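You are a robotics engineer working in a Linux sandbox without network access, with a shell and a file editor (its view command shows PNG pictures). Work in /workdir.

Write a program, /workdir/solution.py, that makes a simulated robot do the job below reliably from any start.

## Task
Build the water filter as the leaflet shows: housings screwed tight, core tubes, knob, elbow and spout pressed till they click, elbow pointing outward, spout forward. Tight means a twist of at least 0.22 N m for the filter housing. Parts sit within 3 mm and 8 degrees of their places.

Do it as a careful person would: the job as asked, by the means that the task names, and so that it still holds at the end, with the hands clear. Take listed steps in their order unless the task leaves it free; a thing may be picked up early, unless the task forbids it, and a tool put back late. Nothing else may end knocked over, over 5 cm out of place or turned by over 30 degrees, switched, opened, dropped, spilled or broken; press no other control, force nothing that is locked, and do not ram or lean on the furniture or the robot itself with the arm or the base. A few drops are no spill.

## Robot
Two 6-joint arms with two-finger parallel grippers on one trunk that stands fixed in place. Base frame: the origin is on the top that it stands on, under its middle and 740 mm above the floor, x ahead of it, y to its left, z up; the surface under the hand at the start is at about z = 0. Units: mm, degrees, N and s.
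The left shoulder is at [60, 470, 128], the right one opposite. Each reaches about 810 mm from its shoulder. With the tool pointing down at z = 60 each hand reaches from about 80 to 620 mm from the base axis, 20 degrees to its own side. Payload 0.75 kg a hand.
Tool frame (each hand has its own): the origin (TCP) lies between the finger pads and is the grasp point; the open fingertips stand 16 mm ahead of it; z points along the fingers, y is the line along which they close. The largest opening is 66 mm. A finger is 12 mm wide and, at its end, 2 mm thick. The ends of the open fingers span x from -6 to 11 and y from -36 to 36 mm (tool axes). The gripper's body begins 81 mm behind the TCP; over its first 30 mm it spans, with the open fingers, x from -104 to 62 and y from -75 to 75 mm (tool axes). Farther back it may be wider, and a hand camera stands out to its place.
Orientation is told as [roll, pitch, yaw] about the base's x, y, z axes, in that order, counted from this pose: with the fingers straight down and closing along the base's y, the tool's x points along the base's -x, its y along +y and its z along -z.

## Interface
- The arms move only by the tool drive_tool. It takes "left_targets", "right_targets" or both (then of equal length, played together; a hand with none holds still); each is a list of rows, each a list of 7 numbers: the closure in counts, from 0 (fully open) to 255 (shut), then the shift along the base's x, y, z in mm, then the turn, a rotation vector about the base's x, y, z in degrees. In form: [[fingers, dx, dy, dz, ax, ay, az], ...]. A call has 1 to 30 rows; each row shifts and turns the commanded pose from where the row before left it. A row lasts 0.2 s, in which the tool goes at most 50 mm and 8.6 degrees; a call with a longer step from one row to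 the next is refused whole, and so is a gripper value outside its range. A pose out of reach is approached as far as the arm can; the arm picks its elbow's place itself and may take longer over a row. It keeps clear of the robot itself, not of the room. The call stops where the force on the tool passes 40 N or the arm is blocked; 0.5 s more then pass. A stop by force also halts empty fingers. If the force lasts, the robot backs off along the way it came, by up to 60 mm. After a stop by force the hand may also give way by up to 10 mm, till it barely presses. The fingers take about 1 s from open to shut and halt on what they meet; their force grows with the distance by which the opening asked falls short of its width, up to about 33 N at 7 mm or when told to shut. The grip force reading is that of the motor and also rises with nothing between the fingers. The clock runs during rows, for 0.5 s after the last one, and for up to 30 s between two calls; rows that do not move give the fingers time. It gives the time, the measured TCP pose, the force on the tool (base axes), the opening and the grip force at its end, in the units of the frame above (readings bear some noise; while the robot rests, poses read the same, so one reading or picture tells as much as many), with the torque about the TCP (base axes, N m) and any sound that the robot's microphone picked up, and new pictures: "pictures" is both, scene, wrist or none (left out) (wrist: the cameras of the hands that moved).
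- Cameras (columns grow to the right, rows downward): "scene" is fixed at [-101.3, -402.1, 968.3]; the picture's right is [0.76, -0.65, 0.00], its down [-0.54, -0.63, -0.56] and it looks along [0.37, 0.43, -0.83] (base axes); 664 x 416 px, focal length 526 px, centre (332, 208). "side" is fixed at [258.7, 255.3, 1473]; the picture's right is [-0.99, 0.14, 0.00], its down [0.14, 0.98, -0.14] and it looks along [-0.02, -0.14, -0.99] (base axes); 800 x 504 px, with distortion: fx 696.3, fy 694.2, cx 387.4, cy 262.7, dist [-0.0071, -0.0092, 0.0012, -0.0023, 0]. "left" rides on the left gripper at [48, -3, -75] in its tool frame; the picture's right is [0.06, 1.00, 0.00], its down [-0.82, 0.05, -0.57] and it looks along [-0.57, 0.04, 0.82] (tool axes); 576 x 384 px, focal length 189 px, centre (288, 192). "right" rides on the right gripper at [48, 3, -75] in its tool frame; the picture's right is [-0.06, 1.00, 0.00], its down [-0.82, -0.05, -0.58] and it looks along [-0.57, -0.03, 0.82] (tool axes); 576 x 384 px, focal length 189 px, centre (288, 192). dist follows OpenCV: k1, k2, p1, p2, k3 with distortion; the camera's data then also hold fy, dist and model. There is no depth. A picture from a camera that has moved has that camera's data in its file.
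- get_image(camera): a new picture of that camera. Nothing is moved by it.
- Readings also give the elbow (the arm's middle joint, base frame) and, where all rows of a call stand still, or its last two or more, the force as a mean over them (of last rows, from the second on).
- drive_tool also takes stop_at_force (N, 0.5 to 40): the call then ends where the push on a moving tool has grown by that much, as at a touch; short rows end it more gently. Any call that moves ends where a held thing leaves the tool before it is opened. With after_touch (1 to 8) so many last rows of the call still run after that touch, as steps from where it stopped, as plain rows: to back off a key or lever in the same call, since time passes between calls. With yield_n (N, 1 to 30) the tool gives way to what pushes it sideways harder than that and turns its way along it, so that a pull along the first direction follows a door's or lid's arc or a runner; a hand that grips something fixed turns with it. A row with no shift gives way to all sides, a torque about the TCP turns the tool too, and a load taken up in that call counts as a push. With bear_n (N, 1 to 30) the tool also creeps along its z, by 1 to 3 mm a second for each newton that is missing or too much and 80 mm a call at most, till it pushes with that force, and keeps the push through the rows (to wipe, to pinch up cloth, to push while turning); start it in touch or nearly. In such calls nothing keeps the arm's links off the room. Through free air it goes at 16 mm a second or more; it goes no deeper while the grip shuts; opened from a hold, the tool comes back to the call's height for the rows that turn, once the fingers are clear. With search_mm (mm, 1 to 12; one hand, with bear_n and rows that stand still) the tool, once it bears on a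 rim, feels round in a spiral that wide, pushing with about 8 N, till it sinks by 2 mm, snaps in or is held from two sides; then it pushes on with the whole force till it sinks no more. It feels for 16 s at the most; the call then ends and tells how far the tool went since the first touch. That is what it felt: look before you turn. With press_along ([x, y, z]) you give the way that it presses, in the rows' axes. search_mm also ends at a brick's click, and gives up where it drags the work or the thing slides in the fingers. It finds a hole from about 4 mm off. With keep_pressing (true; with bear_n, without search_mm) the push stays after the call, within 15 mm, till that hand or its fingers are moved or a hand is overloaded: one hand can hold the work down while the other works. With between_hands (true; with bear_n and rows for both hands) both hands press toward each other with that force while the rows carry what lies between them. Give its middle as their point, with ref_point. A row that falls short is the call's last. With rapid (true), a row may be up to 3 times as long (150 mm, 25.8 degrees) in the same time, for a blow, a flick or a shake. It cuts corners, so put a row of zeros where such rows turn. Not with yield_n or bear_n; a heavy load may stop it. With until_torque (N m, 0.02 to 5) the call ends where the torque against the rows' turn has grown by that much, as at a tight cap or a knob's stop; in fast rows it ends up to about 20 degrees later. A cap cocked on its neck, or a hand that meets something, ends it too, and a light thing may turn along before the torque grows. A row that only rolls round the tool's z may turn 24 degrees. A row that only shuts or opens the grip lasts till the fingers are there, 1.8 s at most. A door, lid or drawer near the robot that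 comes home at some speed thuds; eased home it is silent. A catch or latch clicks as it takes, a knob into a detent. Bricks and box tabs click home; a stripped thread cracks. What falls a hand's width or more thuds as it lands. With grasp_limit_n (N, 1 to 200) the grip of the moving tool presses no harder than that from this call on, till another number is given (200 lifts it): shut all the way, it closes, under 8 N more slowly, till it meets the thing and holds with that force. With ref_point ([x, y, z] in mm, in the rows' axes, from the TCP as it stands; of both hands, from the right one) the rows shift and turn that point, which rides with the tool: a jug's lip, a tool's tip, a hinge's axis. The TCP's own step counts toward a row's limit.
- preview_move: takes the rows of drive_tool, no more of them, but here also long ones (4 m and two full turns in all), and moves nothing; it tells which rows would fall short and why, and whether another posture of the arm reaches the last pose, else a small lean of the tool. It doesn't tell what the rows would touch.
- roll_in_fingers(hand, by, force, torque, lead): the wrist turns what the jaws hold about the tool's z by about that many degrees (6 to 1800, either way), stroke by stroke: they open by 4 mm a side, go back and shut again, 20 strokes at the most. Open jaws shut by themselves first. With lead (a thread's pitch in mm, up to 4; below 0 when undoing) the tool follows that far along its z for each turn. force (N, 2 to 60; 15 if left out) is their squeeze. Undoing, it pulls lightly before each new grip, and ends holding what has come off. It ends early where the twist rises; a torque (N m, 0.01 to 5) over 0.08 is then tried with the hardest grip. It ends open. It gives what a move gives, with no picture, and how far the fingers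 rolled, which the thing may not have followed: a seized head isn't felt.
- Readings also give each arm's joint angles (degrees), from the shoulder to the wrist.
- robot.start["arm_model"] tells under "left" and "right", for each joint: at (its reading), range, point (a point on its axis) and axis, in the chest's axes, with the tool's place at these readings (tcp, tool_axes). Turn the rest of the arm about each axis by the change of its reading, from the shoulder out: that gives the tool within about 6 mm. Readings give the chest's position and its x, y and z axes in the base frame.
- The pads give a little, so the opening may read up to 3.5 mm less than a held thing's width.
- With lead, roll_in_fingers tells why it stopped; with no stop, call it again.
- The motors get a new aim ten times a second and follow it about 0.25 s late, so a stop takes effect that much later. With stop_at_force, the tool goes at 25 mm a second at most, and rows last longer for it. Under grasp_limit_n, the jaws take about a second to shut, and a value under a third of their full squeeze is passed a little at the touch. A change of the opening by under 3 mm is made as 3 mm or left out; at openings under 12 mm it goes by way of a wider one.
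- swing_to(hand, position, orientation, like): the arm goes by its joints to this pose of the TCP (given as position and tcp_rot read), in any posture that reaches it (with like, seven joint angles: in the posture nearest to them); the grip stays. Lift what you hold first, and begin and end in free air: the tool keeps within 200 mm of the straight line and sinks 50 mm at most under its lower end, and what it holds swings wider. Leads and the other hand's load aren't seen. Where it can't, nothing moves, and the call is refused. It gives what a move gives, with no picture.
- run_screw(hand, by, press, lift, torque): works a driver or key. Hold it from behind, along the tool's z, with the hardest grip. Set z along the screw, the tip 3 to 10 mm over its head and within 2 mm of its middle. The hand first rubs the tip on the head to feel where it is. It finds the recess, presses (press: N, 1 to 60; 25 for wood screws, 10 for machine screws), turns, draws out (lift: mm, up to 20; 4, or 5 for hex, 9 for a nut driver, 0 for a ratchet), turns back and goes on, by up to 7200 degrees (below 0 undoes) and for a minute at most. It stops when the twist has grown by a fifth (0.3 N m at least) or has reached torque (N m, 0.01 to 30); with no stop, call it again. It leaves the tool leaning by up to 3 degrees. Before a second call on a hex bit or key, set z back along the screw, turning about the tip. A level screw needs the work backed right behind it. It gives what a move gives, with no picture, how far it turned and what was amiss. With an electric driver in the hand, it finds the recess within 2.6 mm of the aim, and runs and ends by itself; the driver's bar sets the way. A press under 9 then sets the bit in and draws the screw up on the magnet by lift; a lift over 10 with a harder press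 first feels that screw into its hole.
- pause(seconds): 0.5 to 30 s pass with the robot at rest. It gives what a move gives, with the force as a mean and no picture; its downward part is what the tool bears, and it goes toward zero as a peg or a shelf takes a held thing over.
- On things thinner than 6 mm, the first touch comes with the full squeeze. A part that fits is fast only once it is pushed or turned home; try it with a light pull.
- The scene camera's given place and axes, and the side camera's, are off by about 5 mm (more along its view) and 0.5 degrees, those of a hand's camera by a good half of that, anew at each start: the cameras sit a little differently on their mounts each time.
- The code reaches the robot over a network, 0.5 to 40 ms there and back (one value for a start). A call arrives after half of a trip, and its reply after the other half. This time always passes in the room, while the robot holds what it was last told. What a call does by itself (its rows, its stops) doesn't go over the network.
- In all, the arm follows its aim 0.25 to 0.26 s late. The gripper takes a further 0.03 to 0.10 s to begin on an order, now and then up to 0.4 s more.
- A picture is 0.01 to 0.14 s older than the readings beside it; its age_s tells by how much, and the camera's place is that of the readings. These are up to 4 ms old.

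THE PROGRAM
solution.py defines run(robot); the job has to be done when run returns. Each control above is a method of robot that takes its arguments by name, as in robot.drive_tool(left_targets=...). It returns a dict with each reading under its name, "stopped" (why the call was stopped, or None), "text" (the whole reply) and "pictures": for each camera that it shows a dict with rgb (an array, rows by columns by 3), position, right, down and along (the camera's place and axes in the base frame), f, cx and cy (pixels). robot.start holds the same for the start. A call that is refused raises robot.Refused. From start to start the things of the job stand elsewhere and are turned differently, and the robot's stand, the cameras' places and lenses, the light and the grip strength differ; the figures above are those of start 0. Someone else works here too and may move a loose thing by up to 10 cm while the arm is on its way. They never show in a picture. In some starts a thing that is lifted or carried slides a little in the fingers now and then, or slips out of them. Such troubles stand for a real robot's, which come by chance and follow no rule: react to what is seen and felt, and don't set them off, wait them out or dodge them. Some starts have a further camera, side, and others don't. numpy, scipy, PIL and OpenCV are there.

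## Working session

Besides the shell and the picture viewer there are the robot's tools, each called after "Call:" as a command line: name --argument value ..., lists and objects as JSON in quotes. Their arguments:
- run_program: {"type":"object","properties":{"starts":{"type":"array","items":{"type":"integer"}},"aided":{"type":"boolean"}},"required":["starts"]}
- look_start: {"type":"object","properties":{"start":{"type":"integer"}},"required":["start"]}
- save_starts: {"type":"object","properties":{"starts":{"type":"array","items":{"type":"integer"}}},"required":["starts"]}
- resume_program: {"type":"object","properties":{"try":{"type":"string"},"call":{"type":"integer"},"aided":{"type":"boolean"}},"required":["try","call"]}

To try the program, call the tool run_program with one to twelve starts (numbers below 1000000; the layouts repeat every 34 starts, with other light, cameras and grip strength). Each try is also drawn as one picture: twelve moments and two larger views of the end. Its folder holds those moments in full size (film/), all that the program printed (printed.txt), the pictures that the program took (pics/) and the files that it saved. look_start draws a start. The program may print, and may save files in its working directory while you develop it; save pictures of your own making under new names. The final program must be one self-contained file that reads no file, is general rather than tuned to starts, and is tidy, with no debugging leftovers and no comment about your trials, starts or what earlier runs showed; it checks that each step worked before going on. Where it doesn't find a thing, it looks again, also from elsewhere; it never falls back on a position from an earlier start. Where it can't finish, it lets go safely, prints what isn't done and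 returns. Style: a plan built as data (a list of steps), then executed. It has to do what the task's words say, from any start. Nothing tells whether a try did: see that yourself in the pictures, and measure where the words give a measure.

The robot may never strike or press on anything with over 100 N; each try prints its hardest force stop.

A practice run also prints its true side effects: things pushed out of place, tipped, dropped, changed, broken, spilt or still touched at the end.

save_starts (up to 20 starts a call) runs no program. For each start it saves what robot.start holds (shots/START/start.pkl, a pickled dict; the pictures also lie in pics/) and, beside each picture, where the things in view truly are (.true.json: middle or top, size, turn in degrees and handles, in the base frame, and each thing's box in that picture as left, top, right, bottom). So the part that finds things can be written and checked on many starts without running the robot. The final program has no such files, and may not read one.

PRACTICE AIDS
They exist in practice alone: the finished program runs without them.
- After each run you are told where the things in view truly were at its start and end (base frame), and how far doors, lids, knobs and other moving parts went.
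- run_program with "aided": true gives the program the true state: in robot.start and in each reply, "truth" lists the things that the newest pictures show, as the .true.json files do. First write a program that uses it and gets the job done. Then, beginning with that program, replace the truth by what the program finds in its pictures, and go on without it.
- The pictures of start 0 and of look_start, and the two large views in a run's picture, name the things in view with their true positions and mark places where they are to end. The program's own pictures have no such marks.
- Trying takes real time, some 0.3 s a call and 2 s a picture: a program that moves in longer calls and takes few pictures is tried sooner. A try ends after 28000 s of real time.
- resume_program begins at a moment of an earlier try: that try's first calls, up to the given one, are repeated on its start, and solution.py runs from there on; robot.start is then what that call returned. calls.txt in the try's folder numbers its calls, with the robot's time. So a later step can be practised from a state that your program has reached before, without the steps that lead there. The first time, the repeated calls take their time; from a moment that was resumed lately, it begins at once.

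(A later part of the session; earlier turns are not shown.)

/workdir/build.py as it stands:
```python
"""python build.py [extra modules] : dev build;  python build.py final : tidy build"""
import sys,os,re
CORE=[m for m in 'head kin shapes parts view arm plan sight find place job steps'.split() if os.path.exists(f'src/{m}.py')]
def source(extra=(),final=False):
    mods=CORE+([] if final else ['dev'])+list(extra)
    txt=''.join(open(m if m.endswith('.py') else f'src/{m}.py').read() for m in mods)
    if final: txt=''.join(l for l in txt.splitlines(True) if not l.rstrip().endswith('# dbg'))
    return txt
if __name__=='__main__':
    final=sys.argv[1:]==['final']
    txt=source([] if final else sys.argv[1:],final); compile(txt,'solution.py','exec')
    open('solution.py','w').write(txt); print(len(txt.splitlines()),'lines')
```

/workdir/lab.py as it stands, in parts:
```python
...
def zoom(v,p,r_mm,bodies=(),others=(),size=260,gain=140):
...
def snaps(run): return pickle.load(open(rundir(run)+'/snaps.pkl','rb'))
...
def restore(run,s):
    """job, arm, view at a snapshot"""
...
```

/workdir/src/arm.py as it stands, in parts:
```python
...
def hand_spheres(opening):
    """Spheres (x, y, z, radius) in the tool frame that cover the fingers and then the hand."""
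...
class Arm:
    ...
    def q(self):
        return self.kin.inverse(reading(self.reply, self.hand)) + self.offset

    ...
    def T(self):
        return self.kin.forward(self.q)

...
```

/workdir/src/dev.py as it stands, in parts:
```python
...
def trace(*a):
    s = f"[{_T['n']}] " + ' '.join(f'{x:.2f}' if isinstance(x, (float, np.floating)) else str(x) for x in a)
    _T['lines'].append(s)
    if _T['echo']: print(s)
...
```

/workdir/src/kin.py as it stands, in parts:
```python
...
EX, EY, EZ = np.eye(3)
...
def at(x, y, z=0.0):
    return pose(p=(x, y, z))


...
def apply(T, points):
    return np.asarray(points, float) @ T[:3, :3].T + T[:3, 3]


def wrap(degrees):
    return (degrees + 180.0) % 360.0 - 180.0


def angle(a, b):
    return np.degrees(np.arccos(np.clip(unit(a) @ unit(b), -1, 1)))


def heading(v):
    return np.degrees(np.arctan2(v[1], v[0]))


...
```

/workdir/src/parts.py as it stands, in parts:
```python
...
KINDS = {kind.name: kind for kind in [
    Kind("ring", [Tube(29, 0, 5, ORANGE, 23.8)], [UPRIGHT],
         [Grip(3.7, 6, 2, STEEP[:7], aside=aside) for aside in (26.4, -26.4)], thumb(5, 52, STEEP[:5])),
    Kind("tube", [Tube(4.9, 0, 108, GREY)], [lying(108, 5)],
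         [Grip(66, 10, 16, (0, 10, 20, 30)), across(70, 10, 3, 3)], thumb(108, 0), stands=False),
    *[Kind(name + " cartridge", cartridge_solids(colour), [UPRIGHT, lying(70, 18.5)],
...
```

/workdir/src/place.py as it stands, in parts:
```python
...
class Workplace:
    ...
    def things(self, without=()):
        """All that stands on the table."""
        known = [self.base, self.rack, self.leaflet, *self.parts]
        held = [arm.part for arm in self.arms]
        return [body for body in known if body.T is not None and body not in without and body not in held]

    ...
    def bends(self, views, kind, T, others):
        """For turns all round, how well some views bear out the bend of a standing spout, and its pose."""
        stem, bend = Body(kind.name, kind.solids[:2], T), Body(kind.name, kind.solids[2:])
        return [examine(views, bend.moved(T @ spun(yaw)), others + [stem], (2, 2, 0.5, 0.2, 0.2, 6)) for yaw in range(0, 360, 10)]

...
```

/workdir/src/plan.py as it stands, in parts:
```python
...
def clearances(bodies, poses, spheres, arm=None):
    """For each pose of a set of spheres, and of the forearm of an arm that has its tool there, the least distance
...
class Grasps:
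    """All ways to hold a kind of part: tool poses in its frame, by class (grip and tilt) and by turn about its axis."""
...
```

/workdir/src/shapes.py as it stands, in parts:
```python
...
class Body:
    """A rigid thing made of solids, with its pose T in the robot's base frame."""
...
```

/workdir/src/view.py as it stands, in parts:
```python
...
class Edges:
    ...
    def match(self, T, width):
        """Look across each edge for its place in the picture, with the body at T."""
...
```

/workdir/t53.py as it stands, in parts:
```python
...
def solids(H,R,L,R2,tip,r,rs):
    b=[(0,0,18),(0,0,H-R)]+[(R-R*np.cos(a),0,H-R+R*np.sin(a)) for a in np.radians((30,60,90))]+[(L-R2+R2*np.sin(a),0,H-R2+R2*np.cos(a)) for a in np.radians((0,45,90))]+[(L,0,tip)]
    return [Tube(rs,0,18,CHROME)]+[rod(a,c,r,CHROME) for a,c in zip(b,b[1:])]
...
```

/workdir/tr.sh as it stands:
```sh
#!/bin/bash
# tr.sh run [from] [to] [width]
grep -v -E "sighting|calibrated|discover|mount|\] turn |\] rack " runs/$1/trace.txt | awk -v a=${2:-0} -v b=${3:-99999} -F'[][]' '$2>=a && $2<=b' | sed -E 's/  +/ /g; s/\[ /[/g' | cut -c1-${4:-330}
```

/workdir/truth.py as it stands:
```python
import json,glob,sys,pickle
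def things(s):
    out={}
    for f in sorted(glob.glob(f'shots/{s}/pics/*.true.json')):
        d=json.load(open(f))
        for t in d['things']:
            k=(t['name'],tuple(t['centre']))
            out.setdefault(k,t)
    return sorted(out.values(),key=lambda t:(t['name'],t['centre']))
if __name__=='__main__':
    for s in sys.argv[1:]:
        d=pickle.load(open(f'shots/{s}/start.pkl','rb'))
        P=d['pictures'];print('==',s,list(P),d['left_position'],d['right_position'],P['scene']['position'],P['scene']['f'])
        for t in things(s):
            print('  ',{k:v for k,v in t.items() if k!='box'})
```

Call:
run_program --starts '[18,33,27,4,9,3]'

```text
start 18: the program ran to its end; ended at 252 s after 105 calls; force stops 0; side effects: none; picture: runs/020_start18/film.png
truly, at the start (base frame, mm): filter base middle [314.0, 58.0, 29.0], turned -90.0 degrees; seal ring middle [276.0, 385.0, 19.0], turned -79.0 degrees; white cartridge middle [164.0, 53.0, 35.0], turned -14.0 degrees; top disc middle [461.0, 181.0, 8.0], turned -93.0 degrees; seal ring middle [369.0, 404.0, 19.0], turned -79.0 degrees; black cartridge middle [333.0, -272.0, 35.0], turned 154.0 degrees; top disc middle [488.0, -8.0, 8.0], turned -14.0 degrees; seal ring middle [462.0, 423.0, 19.0], turned -79.0 degrees; green cartridge middle [554.0, -345.0, 35.0], turned -55.0 degrees; top disc middle [177.0, -55.0, 8.0], turned 146.0 degrees; inlet strainer middle [98.0, -81.0, 9.0], turned 36.0 degrees; check valve middle [425.0, -72.0, 9.0], turned 69.0 degrees; core tube middle [279.0, 297.0, 62.0], turned -79.0 degrees; filter housing middle [334.0, -190.0, 28.0], turned 174.0 degrees; core tube middle [333.0, 308.0, 62.0], turned -79.0 degrees; filter housing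 middle [133.0, -246.0, 28.0], turned 131.0 degrees
truly, at the end (base frame, mm): filter base middle [314.0, 58.0, 29.0], turned -90.0 degrees; seal ring middle [276.0, 385.0, 19.0], turned -79.0 degrees; white cartridge middle [164.0, 53.0, 35.0], turned -14.0 degrees; top disc middle [459.0, 81.0, 8.0], turned -93.0 degrees; seal ring middle [369.0, 404.0, 19.0], turned -79.0 degrees; black cartridge middle [333.0, -272.0, 35.0], turned 154.0 degrees; top disc middle [488.0, -8.0, 8.0], turned -14.0 degrees; seal ring middle [462.0, 423.0, 19.0], turned -79.0 degrees; green cartridge middle [554.0, -345.0, 35.0], turned -55.0 degrees; top disc middle [177.0, -55.0, 8.0], turned 146.0 degrees; inlet strainer middle [98.0, -81.0, 9.0], turned 36.0 degrees; check valve middle [425.0, -72.0, 9.0], turned 69.0 degrees; core tube middle [279.0, 297.0, 62.0], turned -79.0 degrees; filter housing middle [334.0, -190.0, 28.0], turned 174.0 degrees; core tube middle [333.0, 308.0, 62.0], turned -79.0 degrees; filter housing middle [133.0, -246.0, 28.0], turned 131.0 degrees
[28] discover spout [(0.43, 548, 378, 13), (0.28, 133, 378, 10), (0.22, 352, 609, 10)] [0.43 0.28 0.22 0.2  0.19 0.18 0.18 0.18]
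[31] discover spout [(0.61, 550, 385, 17)] [0.61 0.44 0.23 0.22 0.18 0.11 0.11 0.1 ]
spout turn 8.0
The spout is on, but it is not seen to point the right way.
calls 105 real 324 cpu 32

start 33: the program ran to its end; ended at 279 s after 111 calls; force stops 0; side effects: none; picture: runs/020_start33/film.png
truly, at the start (base frame, mm): filter base middle [306.0, -22.0, 29.0], turned -89.0 degrees; seal ring middle [262.0, 309.0, 19.0], turned -90.0 degrees; white cartridge middle [178.0, 87.0, 35.0], turned 23.0 degrees; top disc middle [187.0, 448.0, 8.0], turned 99.0 degrees; seal ring middle [357.0, 309.0, 19.0], turned -90.0 degrees; black cartridge middle [488.0, -212.0, 35.0], turned -161.0 degrees; top disc middle [376.0, 469.0, 8.0], turned -108.0 degrees; seal ring middle [452.0, 309.0, 19.0], turned -90.0 degrees; green cartridge middle [159.0, -173.0, 35.0], turned -54.0 degrees; top disc middle [425.0, -88.0, 8.0], turned -126.0 degrees; inlet strainer middle [420.0, -34.0, 9.0], turned -74.0 degrees; check valve middle [504.0, 12.0, 9.0], turned -157.0 degrees; core tube middle [248.0, 222.0, 62.0], turned -90.0 degrees; filter housing middle [338.0, -320.0, 28.0], turned 25.0 degrees; core tube middle [303.0, 222.0, 62.0], turned -90.0 degrees; filter housing middle [130.0, -324.0, 28.0], turned 134.0 degrees
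truly, at the end (base frame, mm): filter base middle [305.0, -22.0, 29.0], turned -89.0 degrees; seal ring middle [262.0, 309.0, 19.0], turned -90.0 degrees; white cartridge middle [178.0, 87.0, 35.0], turned 23.0 degrees; top disc middle [187.0, 448.0, 8.0], turned 99.0 degrees; seal ring middle [357.0, 309.0, 19.0], turned -90.0 degrees; black cartridge middle [488.0, -212.0, 35.0], turned -161.0 degrees; top disc middle [376.0, 469.0, 8.0], turned -108.0 degrees; seal ring middle [452.0, 309.0, 19.0], turned -90.0 degrees; green cartridge middle [159.0, -173.0, 35.0], turned -54.0 degrees; top disc middle [425.0, -88.0, 8.0], turned -126.0 degrees; inlet strainer middle [420.0, -34.0, 9.0], turned -74.0 degrees; check valve middle [504.0, 12.0, 9.0], turned -157.0 degrees; core tube middle [248.0, 222.0, 62.0], turned -90.0 degrees; filter housing middle [338.0, -320.0, 28.0], turned 25.0 degrees; core tube middle [303.0, 222.0, 62.0], turned -90.0 degrees; filter housing middle [130.0, -324.0, 28.0], turned 134.0 degrees
[28] discover spout [(0.45, 475, 190, 18), (0.22, 604, -278, 10)] [0.45 0.28 0.22 0.18 0.18 0.17 0.15 0.15]
[31] discover spout [] [0.43 0.35 0.33 0.29 0.24 0.22 0.18 0.15]
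[32] discover spout [(0.63, 483, 193, 19)] [0.63 0.39 0.36 0.27 0.27 0.21 0.2  0.18]
spout turn -15.0
The spout is on, but it is not seen to point the right way.
calls 111 real 338 cpu 36

start 27: the program ran to its end; ended at 330 s after 144 calls; force stops 2, the hardest at 40 N; side effects: none; picture: runs/020_start27/film.png
truly, at the start (base frame, mm): filter base middle [354.0, 26.0, 29.0], turned -90.0 degrees; seal ring middle [278.0, 332.0, 19.0], turned -90.0 degrees; white cartridge middle [562.0, -287.0, 35.0], turned -179.0 degrees; top disc middle [223.0, 449.0, 8.0], turned -44.0 degrees; seal ring middle [373.0, 332.0, 19.0], turned -90.0 degrees; black cartridge middle [132.0, -136.0, 35.0], turned -22.0 degrees; top disc middle [485.0, 143.0, 8.0], turned -15.0 degrees; seal ring middle [468.0, 332.0, 19.0], turned -90.0 degrees; green cartridge middle [503.0, -328.0, 35.0], turned -1.0 degrees; top disc middle [185.0, 21.0, 8.0], turned 164.0 degrees; inlet strainer middle [195.0, -35.0, 9.0], turned -123.0 degrees; check valve middle [389.0, -251.0, 9.0], turned -64.0 degrees; core tube middle [263.0, 245.0, 62.0], turned -90.0 degrees; filter housing middle [240.0, -374.0, 28.0], turned 135.0 degrees; core tube middle [318.0, 245.0, 62.0], turned -90.0 degrees; filter housing middle [432.0, -314.0, 58.0], turned -69.0 degrees
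truly, at the end (base frame, mm): filter base middle [354.0, 26.0, 29.0], turned -90.0 degrees; seal ring middle [278.0, 332.0, 19.0], turned -90.0 degrees; white cartridge middle [562.0, -287.0, 35.0], turned -179.0 degrees; top disc middle [223.0, 449.0, 8.0], turned -44.0 degrees; seal ring middle [373.0, 332.0, 19.0], turned -90.0 degrees; black cartridge middle [132.0, -136.0, 35.0], turned -22.0 degrees; top disc middle [485.0, 143.0, 8.0], turned -15.0 degrees; seal ring middle [468.0, 332.0, 19.0], turned -90.0 degrees; green cartridge middle [503.0, -328.0, 35.0], turned -1.0 degrees; top disc middle [185.0, 21.0, 8.0], turned 164.0 degrees; inlet strainer middle [195.0, -35.0, 9.0], turned -123.0 degrees; check valve middle [389.0, -251.0, 9.0], turned -64.0 degrees; core tube middle [263.0, 245.0, 62.0], turned -90.0 degrees; filter housing middle [240.0, -374.0, 28.0], turned 135.0 degrees; core tube middle [318.0, 245.0, 62.0], turned -90.0 degrees; filter housing middle [432.0, -314.0, 58.0], turned -69.0 degrees
[28] discover spout [(0.43, 613, 332, 11)] [0.43 0.2  0.19 0.18 0.18 0.15 0.15 0.13]
[31] discover spout [(0.62, 619, 338, 8)] [0.62 0.56 0.  ]
TROUBLE 48 knob stopped in row 6 (right hand): the force on the tool passed its limit 
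TROUBLE 63 knob stopped in row 6 (right hand): the force on the tool passed its limit 
TROUBLE 93 spout there is no way to bring the spout to its place
spout turn 2.0
calls 144 real 427 cpu 36

start 4: the program ran to its end; ended at 247 s after 105 calls; force stops 0; side effects: none; picture: runs/020_start4/film.png
truly, at the start (base frame, mm): filter base middle [253.0, 17.0, 29.0], turned -98.0 degrees; seal ring middle [228.0, 332.0, 19.0], turned -90.0 degrees; white cartridge middle [384.0, -119.0, 35.0], turned 75.0 degrees; top disc middle [508.0, 287.0, 8.0], turned 82.0 degrees; seal ring middle [323.0, 332.0, 19.0], turned -90.0 degrees; black cartridge middle [410.0, -206.0, 35.0], turned 30.0 degrees; top disc middle [407.0, 61.0, 8.0], turned 162.0 degrees; seal ring middle [418.0, 332.0, 19.0], turned -90.0 degrees; green cartridge middle [49.0, -147.0, 35.0], turned 77.0 degrees; top disc middle [306.0, -200.0, 8.0], turned 156.0 degrees; inlet strainer middle [87.0, -25.0, 9.0], turned -72.0 degrees; check valve middle [142.0, -206.0, 9.0], turned 116.0 degrees; core tube middle [213.0, 245.0, 62.0], turned -90.0 degrees; filter housing middle [123.0, -286.0, 28.0], turned 103.0 degrees; core tube middle [268.0, 245.0, 62.0], turned -90.0 degrees; filter housing middle [509.0, -298.0, 28.0], turned 88.0 degrees
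truly, at the end (base frame, mm): filter base middle [253.0, 17.0, 29.0], turned -98.0 degrees; seal ring middle [228.0, 332.0, 19.0], turned -90.0 degrees; white cartridge middle [384.0, -119.0, 35.0], turned 75.0 degrees; top disc middle [508.0, 287.0, 8.0], turned 82.0 degrees; seal ring middle [323.0, 332.0, 19.0], turned -90.0 degrees; black cartridge middle [410.0, -206.0, 35.0], turned 30.0 degrees; top disc middle [407.0, 61.0, 8.0], turned 162.0 degrees; seal ring middle [418.0, 332.0, 19.0], turned -90.0 degrees; green cartridge middle [49.0, -147.0, 35.0], turned 77.0 degrees; top disc middle [306.0, -200.0, 8.0], turned 156.0 degrees; inlet strainer middle [87.0, -25.0, 9.0], turned -72.0 degrees; check valve middle [142.0, -206.0, 9.0], turned 116.0 degrees; core tube middle [213.0, 245.0, 62.0], turned -90.0 degrees; filter housing middle [123.0, -286.0, 28.0], turned 103.0 degrees; core tube middle [268.0, 245.0, 62.0], turned -90.0 degrees; filter housing middle [509.0, -298.0, 28.0], turned 88.0 degrees
[28] discover spout [(0.42, 523, 376, 7)] [0.42 0.3  0.24 0.18 0.15 0.13 0.13 0.1 ]
[31] discover spout [(0.79, 533, 382, 14)] [0.79 0.04]
spout turn 6.9
calls 105 real 296 cpu 28

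start 9: the program ran to its end; ended at 170 s after 73 calls; force stops 3, the hardest at 40 N; side effects: none; picture: runs/020_start9/film.png
truly, at the start (base frame, mm): filter base middle [250.0, 48.0, 29.0], turned -92.0 degrees; seal ring middle [228.0, 382.0, 19.0], turned -90.0 degrees; white cartridge middle [374.0, -119.0, 35.0], turned -31.0 degrees; top disc middle [407.0, 208.0, 8.0], turned 13.0 degrees; seal ring middle [323.0, 382.0, 19.0], turned -90.0 degrees; black cartridge middle [75.0, -72.0, 35.0], turned 133.0 degrees; top disc middle [367.0, 97.0, 8.0], turned -100.0 degrees; seal ring middle [418.0, 382.0, 19.0], turned -90.0 degrees; green cartridge middle [337.0, -199.0, 35.0], turned -87.0 degrees; top disc middle [387.0, 2.0, 8.0], turned -167.0 degrees; inlet strainer middle [124.0, 4.0, 9.0], turned -19.0 degrees; check valve middle [422.0, 60.0, 9.0], turned 0.0 degrees; core tube middle [213.0, 295.0, 62.0], turned -90.0 degrees; filter housing middle [107.0, -314.0, 28.0], turned -167.0 degrees; core tube middle [268.0, 295.0, 62.0], turned -90.0 degrees; filter housing middle [251.0, -291.0, 28.0], turned -115.0 degrees
truly, at the end (base frame, mm): filter base middle [218.0, 20.0, 29.0], turned -77.0 degrees; seal ring middle [228.0, 382.0, 19.0], turned -90.0 degrees; white cartridge middle [374.0, -119.0, 35.0], turned -31.0 degrees; top disc middle [407.0, 208.0, 8.0], turned 13.0 degrees; seal ring middle [323.0, 382.0, 19.0], turned -90.0 degrees; black cartridge middle [75.0, -72.0, 35.0], turned 133.0 degrees; top disc middle [383.0, 89.0, 8.0], turned -101.0 degrees; seal ring middle [418.0, 382.0, 19.0], turned -90.0 degrees; green cartridge middle [337.0, -199.0, 35.0], turned -87.0 degrees; top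 disc middle [387.0, 2.0, 8.0], turned -167.0 degrees; inlet strainer middle [124.0, 4.0, 9.0], turned -19.0 degrees; check valve middle [422.0, 60.0, 9.0], turned 0.0 degrees; core tube middle [213.0, 295.0, 62.0], turned -90.0 degrees; filter housing middle [107.0, -314.0, 28.0], turned -167.0 degrees; core tube middle [268.0, 295.0, 62.0], turned -90.0 degrees; filter housing middle [251.0, -291.0, 28.0], turned -115.0 degrees
[28] discover spout [(0.72, 526, 424, 13), (0.22, 237, 605, 10)] [0.72 0.39 0.22 0.2  0.19 0.18 0.15 0.14]
[31] discover spout [(0.66, 532, 426, 14)] [0.66 0.56 0.08]
TROUBLE 57 knob stopped in row 2 (right hand): the force on the tool passed its limit 
TROUBLE 61 knob stopped in row 6 (right hand): the force on the tool passed its limit 
Traceback (most recent call last):
  File "solution.py", line 2457, in run
    try: main(rec)
         ~~~~^^^^^
  File "solution.py", line 2470, in main
    while to_do: job.skipping(to_do)
                 ~~~~~~~~~~~~^^^^^^^
  File "solution.py", line 2429, in _skipping
    try: job.perform(step)
         ~~~~~~~~~~~^^^^^^
  File "solution.py", line 2356, in perform
    self.secure(step, view)
    ~~~~~~~~~~~^^^^^^^^^^^^
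  File "solution.py", line 2289, in secure
    off = self.inspect(step, view)
  File "solution.py", line 2208, in inspect
    off = self.see_fitted(step, view)
  File "solution.py", line 2183, in see_fitted
    keep("fitted", self, view.arm, part=self.parts.index(part), step=step.what)  # dbg
                                        ~~~~~~~~~~~~~~~~^^^^^^
ValueError: <<run_path>.Part object at 0x7fc8d206b8d0> is not in list

calls 73 real 216 cpu 21

start 3: the program ran to its end; ended at 238 s after 93 calls; force stops 0; side effects: none; picture: runs/020_start3/film.png
truly, at the start (base frame, mm): filter base middle [299.0, 13.0, 29.0], turned -90.0 degrees; seal ring middle [278.0, 332.0, 19.0], turned -90.0 degrees; white cartridge middle [182.0, -358.0, 35.0], turned 137.0 degrees; top disc middle [122.0, 348.0, 8.0], turned -21.0 degrees; seal ring middle [373.0, 332.0, 19.0], turned -90.0 degrees; black cartridge middle [184.0, -90.0, 35.0], turned 109.0 degrees; top disc middle [433.0, 105.0, 8.0], turned -44.0 degrees; seal ring middle [468.0, 332.0, 19.0], turned -90.0 degrees; green cartridge middle [127.0, 0.0, 35.0], turned 146.0 degrees; top disc middle [435.0, -129.0, 8.0], turned 180.0 degrees; inlet strainer middle [543.0, -245.0, 9.0], turned 57.0 degrees; check valve middle [503.0, 150.0, 9.0], turned -79.0 degrees; core tube middle [263.0, 245.0, 62.0], turned -90.0 degrees; filter housing middle [175.0, -281.0, 28.0], turned 178.0 degrees; core tube middle [318.0, 245.0, 62.0], turned -90.0 degrees; filter housing middle [299.0, -275.0, 28.0], turned -87.0 degrees
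truly, at the end (base frame, mm): filter base middle [299.0, 13.0, 29.0], turned -90.0 degrees; seal ring middle [278.0, 332.0, 19.0], turned -90.0 degrees; white cartridge middle [182.0, -358.0, 35.0], turned 137.0 degrees; top disc middle [122.0, 348.0, 8.0], turned -21.0 degrees; seal ring middle [373.0, 332.0, 19.0], turned -90.0 degrees; black cartridge middle [184.0, -90.0, 35.0], turned 109.0 degrees; top disc middle [433.0, 105.0, 8.0], turned -44.0 degrees; seal ring middle [468.0, 332.0, 19.0], turned -90.0 degrees; green cartridge middle [127.0, 0.0, 35.0], turned 146.0 degrees; top disc middle [435.0, -129.0, 8.0], turned 180.0 degrees; inlet strainer middle [543.0, -245.0, 9.0], turned 57.0 degrees; check valve middle [503.0, 150.0, 9.0], turned -79.0 degrees; core tube middle [263.0, 245.0, 62.0], turned -90.0 degrees; filter housing middle [175.0, -281.0, 28.0], turned 178.0 degrees; core tube middle [318.0, 245.0, 62.0], turned -90.0 degrees; filter housing middle [299.0, -275.0, 28.0], turned -87.0 degrees
[28] discover spout [(0.82, 443, -16, 13)] [0.82 0.27 0.2  0.19 0.19 0.18 0.16 0.15]
[30] discover spout [(0.63, 443, -14, 11)] [0.63 0.61 0.28 0.24 0.2  0.18 0.13 0.11]
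TROUBLE 52 spout there is no way to bring the spout to its place
spout turn 2.8
calls 93 real 294 cpu 35
```

```bash
cd /workdir && ./tr.sh 020_start9 31 80 200 | grep -v -E "resync"; ./tr.sh 020_start27 31 66 200 | grep -v -E "resync|settle"
```

```text
[31] leaning 0.66 [-0.94 -0.34 -0.1 580.5 449.67 19.19]
[31] STEP knob
[32] choose knob right 3.03 9.50 30 20 [378.8 -336.96 0.01] None
[34] confirm knob 0.78 [-1.08 0.5 -0.84 -0. 0.04 0. ] [0.78 0.78] 
[35] confirm knob 0.65 [-0.33 0.22 -0.59 -0.04 0.07 0. ] [0.65 0.65] 
[35] settle 0 [-1.95 2.11 -1.13 0.1 -0.01 0.61]
[36] settle 1 [0.65 -0.76 0.31 -0.15 -0.21 0.55]
[37] gripped 24.80 33.20 [1.16 -1.22 0.63 -0.3 -0.36 0.8 ]
[38] held knob 24.80 0.64 [0.18 -0.08 -0.07 0.01 -0.06 -0.01] 0.64 [-0.03 -0.05 0.45 0.03 -1.23 -0.01]
[39] held knob 24.80 0.71 [0.17 0.01 0.04 0. -0.07 -0. ] 0.71 [0.1 0.01 0.2 0.01 -0.46 -0. ]
[39] base 225 349 [-2.21 -0.53 0.89 -0.05 0.18 -0.16]
[40] settle 0 [-3.29 0.09 -4.79 -0.27 0.25 0.02]
[41] settle 1 [-0.48 -0.04 -1.97 0.1 -0.41 -0.4 ]
[42] settle 2 [-0.49 -0.26 -2.84 0.07 -0.3 -0.85]
[43] settle 3 [-0.78 -0.7 1.26 -0.1 -0.41 -0.69]
[44] settle 4 [-0.14 0.42 -0.44 0.25 -0.39 -0.86]
[45] sink [0.95 0.17 10.65 -0.02 0.38 0.62] [1.0, 1.2, 2.1]
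[46] sink [-0.09 0.94 7.42 0.22 0.46 0.95] [-2.4, -10.1, -2.5]
[47] sink [0.94 1.64 6.45 0.46 0.25 0.83] [4.7, 22.0, 4.7]
[48] sink [0.95 1.4 6.26 0.37 0.29 0.72] [5.8, 22.2, 6.8]
[49] sink [1.16 2.66 9.36 0.77 0.2 0.78] [4.2, 15.0, 3.4]
[50] sink [0. 0.46 4.41 0.3 0.61 0.78] [5.0, 21.8, 2.0]
[51] sink [0.13 0.65 1.62 0.27 0.35 1.16] [5.1, 20.4, 2.4]
[52] sink [0.49 0.16 0.34 0.32 0.42 0.82] [5.4, 16.7, 0.6]
[52] enter knob [0.49 0.16 33.34 0.32 0.42 0.82]
[53] pressed 6 [0.17 -0.02 31.59 0.01 -0.12 0.07] [-1.6, -12.6, 7.1] 
[54] pressed 6 [0.08 -0.04 31.52 -0.02 -0.01 -0.39] [1.7, 13.6, 13.4] 
[55] pressed 10 [0. -0.04 31.26 -0.01 0.08 0.07] [0.0, 2.9, 17.4] 
[56] TOLD heard: snap
[56] pressed 14 [-0.09 0.17 30.45 0.07 0.43 -0.44] [7.0, 29.4, 26.2] heard: snap
[57] TOLD stopped in row 2 (right hand): the force on the tool passed its limit at 40 N (the readings are from after the stop); the commanded pose is now the measured one
[57] TROUBLE knob stopped in row 2 (right hand): the force on the tool passed its limit at 40 N (the readings are from after the stop); the commanded pose is now the measured one
[61] TOLD stopped in row 6 (right hand): the force on the tool passed its limit at 40 N (the readings are from after the stop); the commanded pose is now the measured one
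[61] TROUBLE knob stopped in row 6 (right hand): the force on the tool passed its limit at 40 N (the readings are from after the stop); the commanded pose is now the measured one
[63] TOLD stopped in row 2 (right hand): the force on the tool passed its limit at 40 N (the readings are from after the stop); the commanded pose is now the measured one
[65] held knob 24.60 0.53 [-0.27 0.01 0.39 -0.03 0.05 0.02] 0.52 [-0.68 0.07 1.39 -0.05 -1.83 0.03]
[67] sink [14.26 1.16 34.71 1.07 -0.77 -1.14] [8.2, -10.5, 1.0]
[68] sink [13.33 0.67 34.53 0.78 -0.74 -1.46] [11.4, 8.8, 9.0]
[68] stood [13.33 0.67 29.53 0.78 -0.74 -1.46]
[70] opened [-4.82 1.99 1.73]
[71] confirm knob 0.19 [0.46 2.03 0.29 -0. -0. -0. ] [0.19 0.18 0.08] 
[73] Traceback (most recent call last):
[31] leaning 0.66 [-0.96 0.26 -0.11 674.62 330.34 16.84]
[31] STEP knob
[32] choose knob right 3.43 9.50 -40 5 [448.32 -228.19 -0.22] None
[34] confirm knob 0.70 [-0.97 1.29 0.43 0.02 0.01 -0. ] [0.7 0.7] 
[35] confirm knob 0.57 [0.17 -0.2 0.72 -0. 0.01 -0. ] [0.57 0.57] 
[37] gripped 24.90 32.80 [-1.76 -1.85 0.01 -0.91 0.61 -0.87]
[38] held knob 24.90 0.63 [-0.03 -0.03 -0.43 0.01 -0.09 0.01] 0.64 [0.21 0.01 -1.15 0.05 0.73 0.04]
[40] held knob 24.90 SLID 0.44 [-0.14 0. 0.03 0. 0.02 0. ] 0.65 [-0.18 0. 0.3 -0.02 3.2 -0.01]
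[40] base 176 187 [-1.19 0.22 0.33 0.01 0.03 0.16]
[43] sink [-0.74 -0.17 7.12 0.17 0.18 0.88] [9.9, 18.7, 2.2]
[44] sink [0.13 0.49 3.67 0.54 0.52 0.07] [10.0, 22.4, 2.6]
[45] sink [0.01 0.49 1.66 0.56 0.11 0.46] [9.6, 21.5, 2.1]
[46] sink [0.09 0.53 -0.71 0.75 0.12 0.32] [10.9, 26.4, 4.0]
[46] enter knob [0.09 0.53 32.29 0.75 0.12 0.32]
[47] pressed 6 [-0.32 0.26 31.98 0.22 -0.06 -0.17] [3.0, 8.6, 11.8] 
[48] TOLD stopped in row 6 (right hand): the force on the tool passed its limit at 40 N (the readings are from after the stop); the commanded pose is now the measured one
[48] TROUBLE knob stopped in row 6 (right hand): the force on the tool passed its limit at 40 N (the readings are from after the stop); the commanded pose is now the measured one
[53] held knob 24.90 0.59 [0.03 -0. 0.04 0. 0.22 0. ] 0.61 [0.17 0.06 -0.09 -0.02 2.96 -0.01]
[53] base 283 372 [-1.48 0.77 0.29 0.4 0.79 0.03]
[57] sink [-0.33 1.8 7.86 0.4 0.08 0.97] [4.8, 18.2, 1.9]
[58] sink [0.33 0.88 5.15 0.39 0.08 0.64] [6.1, 26.5, 4.0]
[59] sink [0.18 0.71 2.39 0.39 0.2 0.98] [0.4, 0.3, -1.4]
[60] sink [0.03 0.41 2.19 0.32 0.27 1.09] [-1.2, 0.0, -0.3]
[61] sink [0.53 0.93 -1.44 0.77 0.15 1.01] [5.7, 24.0, 4.6]
[61] enter knob [0.53 0.93 31.56 0.77 0.15 1.01]
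[62] pressed 6 [-0. 0.29 31.51 0.37 0.37 -0.22] [-3.5, -17.5, 7.9] 
[63] TOLD stopped in row 6 (right hand): the force on the tool passed its limit at 40 N (the readings are from after the stop); the commanded pose is now the measured one
[63] TROUBLE knob stopped in row 6 (right hand): the force on the tool passed its limit at 40 N (the readings are from after the stop); the commanded pose is now the measured one
[66] route 38 20 136 0
```

```bash
cd /workdir && cat > t63.py <<'E'
"""horizontal force readings while pressing, by elbow angle"""
exec(open('lab.py').read());import re
rows=[]
for d in sorted(sum((glob.glob(f'runs/{r}*') for r in sys.argv[1:]),[])):
    L=open(d+'/trace.txt').read().split('\n');log=pickle.load(open(d+'/log.pkl','rb'));step=''
    for l in L:
        m=re.match(r'\[(\d+)\] (\w+)(.*)',l)
        if not m: continue
        if m[2]=='STEP': step=m[3].split()[-1]
        if m[2] in('pressed','roll') or m[2]=='TOLD' and 'passed its limit' in l:
            n,k,r,_=log[int(m[1])];h='left' if 'left_targets' in k else 'right';q=r[h+'_joint angles'];f=r[h+'_contact_force']
            rows.append((step,'stop' if m[2]=='TOLD' else m[2],abs(q[3]),np.hypot(*f[:2]),f[2],d[5:],m[1]))
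for w in('pressed','roll'):
  for a,b in((0,30),(30,35),(35,40),(40,45),(45,50),(50,60),(60,80),(80,180)):
    R=np.array([r[3] for r in rows if r[1]==w and a<=r[2]<b]);
    if len(R): print(w,a,b,len(R),np.percentile(R,[50,90,100]).round())
print([(r[0],round(r[2]),r[5],r[6]) for r in rows if r[1]=='stop'])
E
python t63.py 018 019 020; ./tr.sh 020_start33 60 112 180 | grep -v -E "resync|settle|sink"
```

```text
pressed 30 35 2 [22. 24. 24.]
pressed 35 40 3 [22. 24. 24.]
pressed 40 45 8 [13. 28. 30.]
pressed 45 50 7 [10. 18. 18.]
pressed 50 60 77 [11. 20. 31.]
pressed 60 80 42 [ 8. 15. 17.]
pressed 80 180 116 [ 7. 14. 19.]
roll 35 40 7 [21. 28. 29.]
roll 40 45 26 [ 8. 20. 22.]
roll 45 50 10 [12. 16. 20.]
roll 50 60 117 [10. 23. 37.]
roll 60 80 223 [ 5. 12. 30.]
roll 80 180 196 [ 5. 12. 18.]
[('housing', 53, '019_start18', '585'), ('housing', 36, '019_start27', '474'), ('spout', 42, '019_start4', '720'), ('spout', 38, '019_start4', '724'), ('valve', 43, '019_start8', '600'), ('knob', 58, '019_start9', '652'), ('knob', 58, '019_start9', '669'), ('knob', 58, '019_start9', '686'), ('knob', 47, '020_start27', '48'), ('knob', 46, '020_start27', '63'), ('knob', 42, '020_start9', '57'), ('knob', 38, '020_start9', '61'), ('knob', 35, '020_start9', '63')]
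[61] gripped 8.90 23.10 [0.57 -0.59 0.66 0.59 -0.76 -0.2 ]
[62] held spout 8.90 0.43 [0.19 0.78 -0.36 -0.01 0.44 -0.39] 0.44 [0.21 0.88 -0.6 -0.02 1.28 -0.59]
[63] held spout 8.90 0.47 [0.18 -0.01 -0.27 0.01 0.47 0.29] 0.52 [0.28 -0.1 -0.38 0.01 0.52 0.47]
[66] stood [1.12 -0.86 1.11 -0.62 0.23 -0.15]
[68] opened [-0.48 0.03 -0.13]
[69] confirm spout 0.58 [-0.62 0.21 0.26 -1.55 0.72 -1.04] [0.58 0.56] leans
[69] choose spout right 14.57 40 60 18 [190.67 -70.01 20.69] [0. 0. 1. 435. 45. 0.]
[71] confirm spout 0.83 [-1.11 1.58 2.3 1.18 0.26 0.43] [0.83 0.81] leans
[72] confirm spout 0.72 [-0.18 -0. 2.07 1.38 -2.06 0.28] [0.72 0.72] leans
[74] gripped 8.90 23.10 [-0.64 0.47 1.05 0.65 -0.22 0.52]
[75] held spout 8.90 0.55 [0.06 -0.41 0.13 0.05 -0.26 -0.08] 0.39 [-0.3 -0.23 9.76 -0.01 18.33 0.03]
[76] held spout 8.90 0.53 [-0.06 -0.18 -0.3 -0.27 0.01 0.46] 0.54 [1.22 0.37 -4.89 0.06 -6.9 -0.09]
[82] stood [1.08 0.38 -0.54 0.71 -0.3 0.15]
[84] opened [-0.35 0.12 0.91]
[85] confirm spout 0.71 [-0.42 -2.22 -0.97 0.06 -0.01 0. ] [0.71 0.69] 
[87] see_turn 0.48 0.43 -72.42 [9.83 20.05 0.1 ]
[88] see_turn 0.57 0.43 1.48 [3.18 -1.03 0.18]
[88] choose spout right 2.18 11 30 17 [435.7 43.01 0. ] None
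[90] confirm spout 0.56 [0.76 0.05 -0.46 0.13 -0.11 0. ] [0.56 0.56] 
[91] confirm spout 0.77 [-2.96 -0.02 -0.49 -0.54 0.35 0. ] [0.77 0.32] 
[93] gripped 34.30 23.30 [0.29 -0.04 -0.59 0.77 -0.23 -0.24]
[94] held spout 34.30 0.64 [0.02 -0.09 -0.24 0.11 0.79 -0.06] 0.66 [0.42 -0.16 -0.96 0.18 1.58 -0.11]
[95] held spout 34.30 0.74 [0.44 -0.03 -0.12 0.1 -1.21 -0.06] 0.76 [0.33 -0.05 0.07 0.15 -1.82 -0.08]
[95] base 396 481 [-1.85 -0.02 -0.86 0.2 0.46 0.15]
[103] enter spout [0.6 0.22 50.73 -0.18 0.37 0.56]
[104] pressed 6 [0.58 0.38 49.44 -0.27 0.21 0.05] [5.3, 5.8, 14.1] 
[105] pressed 6 [0.74 0.59 49.38 -0.01 -0.06 0.44] [3.3, 4.1, 16.8] 
[106] TOLD heard: snap
[106] pressed 10 [0.06 0.33 48.3 -0.33 0.04 0.14] [4.5, 4.1, 15.8] heard: snap
[108] opened [0.08 -0.21 -0.12]
[109] base 472 515 [1.41 -1.22 -1.61 -0.12 0.08 -0.03]
[109] FITTED spout 0.64 [0.1 -0.13 -0.41 -0.3 -0.42 -1.11] [0.64 0.59]
[110] see_turn 0.68 0.44 -15.03 [1.38 4.26 0.15]
```

```bash
cd /workdir && grep -H see_turn runs/020*/trace.txt | sed 's/runs.//; s/.trace.txt//'; cat > t64.py <<'E'
"""see_turn pictures with the fitted bend: t64.py run ..."""
exec(open('lab.py').read());ims=[]
for run in sys.argv[1:]:
    row=[]
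    for s in [s for s in snaps(run) if s['tag']=='turn'][-3:]:
        j,arm,v=restore(run,s);p=j.parts[s['part']];tried=j.bends([v],p.kind,p.T,j.things([p]));sc,T=max(tried,key=lambda o:o[0])
        b=Body('s',p.solids[2:],T);im=np.hstack([zoom(v,apply(p.T,(15,0,100)),45,size=250),zoom(v,apply(p.T,(15,0,100)),45,[b],size=250)])
        cv2.putText(im,f"{run[4:]} {s['n']} {sc:.2f} {wrap(heading(T[:3,0])-heading(p.T[:3,0])):.1f}",(3,14),0,.5,(0,255,255),1);row.append(im)
    ims.append(np.hstack(row+[0*row[0]]*(3-len(row))))
cv2.imwrite('v/a.png',np.vstack(ims))
E
python t64.py 020_start33 020_start18 020_start4
```

```text
020_start18:[81] see_turn 0.66 0.35 16.19 [-2.23 -6.43  0.06]
020_start18:[104] see_turn 0.59 0.39 8.00 [-0.78 -2.69  0.14]
020_start27:[123] see_turn 0.45 0.23 3.63 [-2.22 -1.87 -0.09]
020_start27:[143] see_turn 0.66 0.41 2.01 [-0.39 -0.46  0.05]
020_start3:[73] see_turn 0.44 0.32 21.57 [-5.45 -3.97 -0.06]
020_start3:[74] see_turn 0.55 0.30 21.03 [-7.33 -4.26 -0.02]
020_start3:[92] see_turn 0.68 0.50 2.85 [ 0.18 -0.45  0.19]
020_start33:[87] see_turn 0.48 0.43 -72.42 [ 9.83 20.05  0.1 ]
020_start33:[88] see_turn 0.57 0.43 1.48 [ 3.18 -1.03  0.18]
020_start33:[110] see_turn 0.68 0.44 -15.03 [1.38 4.26 0.15]
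020_start4:[77] see_turn 0.55 0.42 16.04 [ 1.59  6.94 -0.01]
020_start4:[78] see_turn 0.63 0.38 16.61 [ 2.24  6.81 -0.02]
020_start4:[104] see_turn 0.52 0.36 6.94 [-0.86 -2.23  0.05]
```

View /workdir/v/a.png

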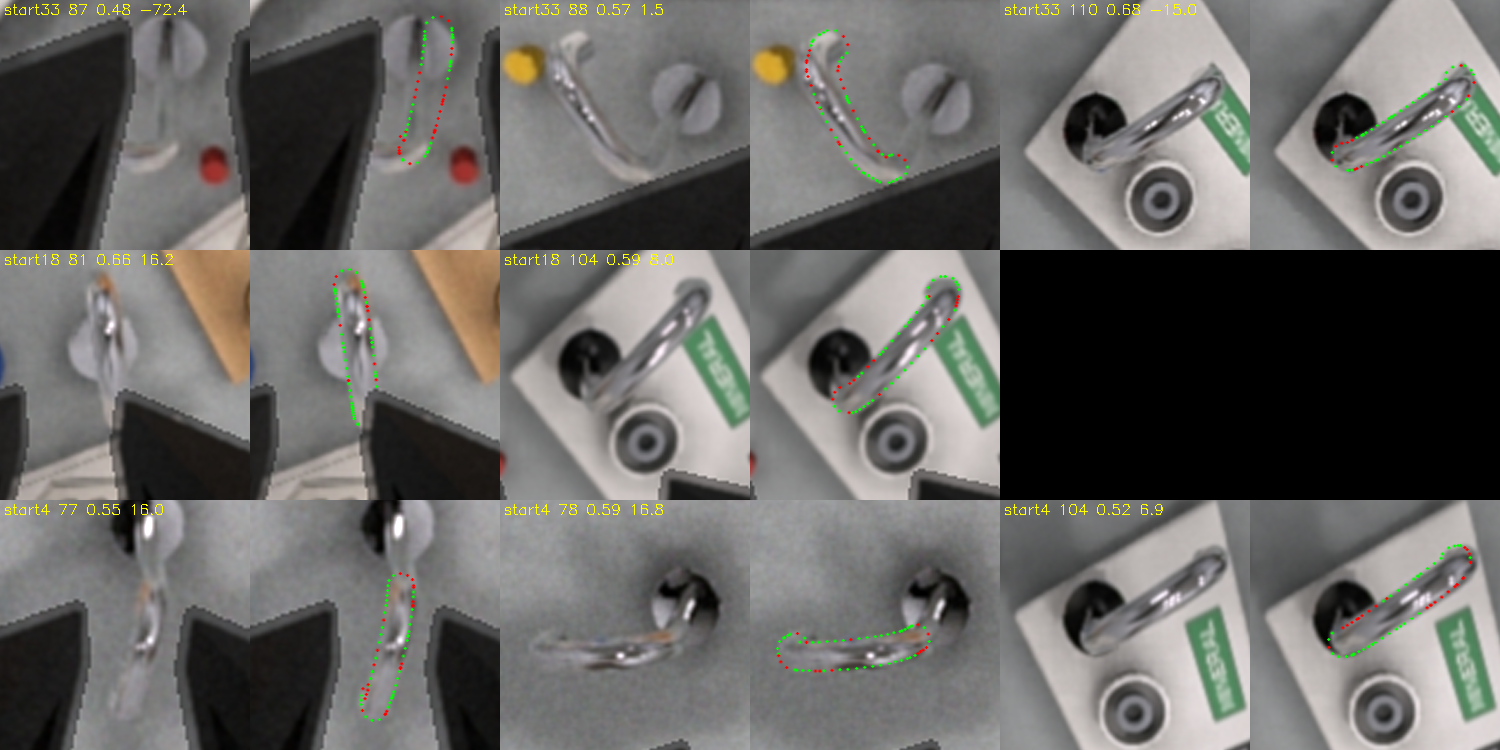

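```bash
cd /workdir && cat > t65.py <<'E'
"""final spout turn (refitted) by last grasp"""
exec(open('lab.py').read());import re
for d in sorted(sum((glob.glob(f'runs/{r}*') for r in sys.argv[1:]),[])):
    run=os.path.basename(d);L=open(d+'/trace.txt').read().split('\n');pr=open(d+'/printed.txt').read()
    if 'spout turn' not in pr: continue
    ch=[l for l in L if 'choose spout' in l][-1];n=int(ch[1:ch.index(']')]);S=[s for s in snaps(run) if s['tag']=='turn']
    out=[]
    for grp in ([s for s in S if s['n']<=n][-1:],[s for s in S if s['n']>n][-1:]):
        for s in grp:
            j,arm,v=restore(run,s);p=j.parts[s['part']];sc,T=max(j.bends([v],p.kind,p.T,j.things([p])),key=lambda o:o[0])
            out.append((round(float(sc),2),round(float(wrap(heading(T[:3,0])-heading(p.T[:3,0]))),1),round(angle(apply(T,(20,0,115))-v.eye,-EZ))))
    old=[l.split()[4] for l in L if 'see_turn' in l and int(l[1:l.index(']')])<=n][-1:]
    cf=[re.sub(r' +',' ',l[l.index('spout')+6:l.index(']',8)])[:22] for l in L if 'confirm spout' in l and int(l[1:l.index(']')])>n]
    gr=[re.sub(r' +',' ',l.split('gripped')[1])[:32] for l in L if '] gripped' in l][-1]
    print(run,' '.join(ch.split()[3:8]),old,out,cf[-1:],gr,'rub' if any('rubbed' in l and int(l[1:l.index(']')])>n for l in L) else '')
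E
python t65.py 017 018 019 020
```

```text
018_start13 right 3.09 11 30 21 ['-1.90'] [(0.58, -10.6, 26), (0.73, 3.3, 7)] ['0.60 [-0.33 0.63 0.56 ']  33.70 32.60 [-0.35 -0.35 0.75 - 
018_start7 right 2.54 11 30 21 ['7.98'] [(0.65, 8.9, 13), (0.61, 2.3, 9)] ['0.57 [-0.17 0.08 0.93 ']  33.80 27.40 [-0.07 0.8 1.3 0.21 
019_start0 right 2.36 11 30 21 ['4.84'] [(0.67, 5.6, 5), (0.8, 2.0, 4)] ['0.64 [-1.48 -0.42 2.34']  33.60 32.90 [-0.08 -1.84 -1.98  rub
019_start1 right 2.14 11 30 21 ['3.23'] [(0.66, 2.9, 4), (0.54, -0.7, 17)] ['0.65 [-0.67 -3.3 1.97 ']  33.60 32.80 [-0.96 -0.88 -3.38  
019_start11 right 2.44 11 30 21 ['-17.05'] [(0.66, -18.2, 8), (0.65, 1.4, 10)] ['0.57 [-1.76 -0.98 1.04']  33.80 33.40 [ 1.12 -0.94 -0.04  
019_start18 right 2.22 11 30 21 ['2.64'] [(0.47, 1.4, 1), (0.65, -1.6, 1)] ['0.64 [-0.5 -0.7 0.16 -']  33.80 33.00 [-0.23 0.87 1.68 0. rub
019_start23 left 2.13 11 30 18 ['0.28'] [(0.57, 1.5, 13), (0.7, 0.5, 14)] ['0.56 [-2.01 0.71 0.87 ']  34.20 32.80 [ 0.04 -0.65 -0.52  
019_start33 right 2.18 11 30 21 ['-0.19'] [(0.68, -0.5, 4), (0.59, -1.4, 8)] ['0.53 [ 0.22 1.72 0.62 ']  33.70 23.30 [ 0.23 -0.19 0.56 - 
019_start5 right 2.18 11 30 21 ['9.48'] [(0.69, 9.1, 3), (0.82, -1.5, 4)] ['0.60 [-0.41 -1.96 1.03']  33.80 30.10 [-0.26 -0.68 -2.05  
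019_start8 right 5.38 33 30 19 ['6.68'] [(0.52, 5.9, 12), (0.55, -3.3, 15)] ['0.62 [-0.11 -0.34 -0.1']  8.70 33.00 [ 0.69 -0.13 0.05 -0 
019_start9 right 3.46 11 30 21 ['3.80'] [(0.6, 4.6, 18), (0.71, 0.9, 10)] ['0.67 [-3.66 -1.26 1.51']  33.60 33.00 [-0.3 0.36 -0.1 0.3 
020_start18 left 2.30 11 30 6 ['16.19'] [(0.66, 16.2, 21), (0.59, 8.0, 10)] ['0.76 [ 0.29 2.13 2.03 ']  34.10 33.00 [-1.65 -1.01 -1.17  
020_start27 right 2.16 11 30 21 ['3.63'] [(0.45, 3.6, 1), (0.66, 2.0, 9)] ['0.76 [-1.85 -0.76 1.72']  33.60 32.80 [-1.75 0.61 0.22 0. 
020_start3 right 2.20 11 30 21 ['21.03'] [(0.71, 20.1, 9), (0.68, 2.8, 4)] ['0.76 [-0.07 -0.89 0.71']  33.60 33.10 [ 0.14 -1.74 -1.78  
020_start33 right 2.18 11 30 17 ['1.48'] [(0.57, 1.5, 29), (0.68, -15.0, 8)] ['0.77 [-2.96 -0.02 -0.4']  34.30 23.30 [ 0.29 -0.04 -0.59  
020_start4 left 2.23 11 30 7 ['16.61'] [(0.59, 16.8, 18), (0.52, 6.9, 6)] ['0.59 [ 2.99 1. -0.05 -']  34.20 33.00 [ 0.19 0.01 -1.2 0. 
```

```bash
cd /workdir && python - <<'E'
exec(open('/workdir/lab.py').read())
k=KINDS['spout'];G=Grasps(k,k.grips);it=Body('s',k.solids[2:],at(0,0,1000))
for r,(g,t) in enumerate(G.classes):
    if g.lying and t not in(45,60): continue
    print(g.height,t,clearances([it],it.T@G.tools[r],hand_spheres(g.width+2)).min(1).round().astype(int)[:13])
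E
```

```text
11 30 [ 14  14  15  15  15  15   9   0  -9 -16 -24 -19 -24]
11 40 [ 21  21  21  20  20  19  19  13   6  -2 -10 -12 -16]
11 50 [25 25 25 25 25 25 25 23 18 13  6  3  0]
33 30 [  8   8   8   8   8   8   7   0  -5  -9 -15 -13 -17]
33 40 [ 15  15  15  15  15  15  14   5   1  -8  -8 -10 -13]
33 50 [24 24 24 24 24 24 23 13  4  0 -2 -5 -4]
85 0 [ 3 -1 -6 -4 -4 -5 -5 -2 -7 -6 -4  0  3]
85 10 [ 3  2 -2 -4 -4 -1 -5 -5 -4 -4 -6 -1  3]
85 -10 [ 3 -2 -5 -7 -6 -7 -1 -6 -4 -3  0  2  3]
85 20 [ 3  2  0 -1 -1 -3  0 -7 -6 -5 -3  0  3]
85 -20 [ 4  0 -4 -7 -6 -1 -5 -2 -1  0  1  2  3]
85 30 [ 3  1  0 -1 -3 -3 -2 -1 -6 -7 -4 -1  4]
85 -30 [ 3 -1 -3 -2 -3 -5 -3 -2 -1  0  1  2  3]
85 40 [ 3  3  2  0 -1 -3 -4 -3 -2 -2 -3 -3  3]
85 -40 [ 2 -1 -4 -5 -5 -4 -1  0  1  2  2  2  2]
40 45 [17 17 17 17 16 16 16  8 -1 -3 -4 -3 -6]
40 60 [25 25 25 25 25 25 25 20  9  1  2  0  8]
55 45 [12 12 11 11 11 11 11  5 -5 -4 -5 -2  2]
55 60 [19 18 18 18 18 17 17 16  7 -4 -3 -3  8]
70 45 [ 6  6  6  5  5  5  5  1 -4 -4 -4 -4  4]
70 60 [10 10 10  9  9  9  9  9  4 -1 -1 -4  6]
```

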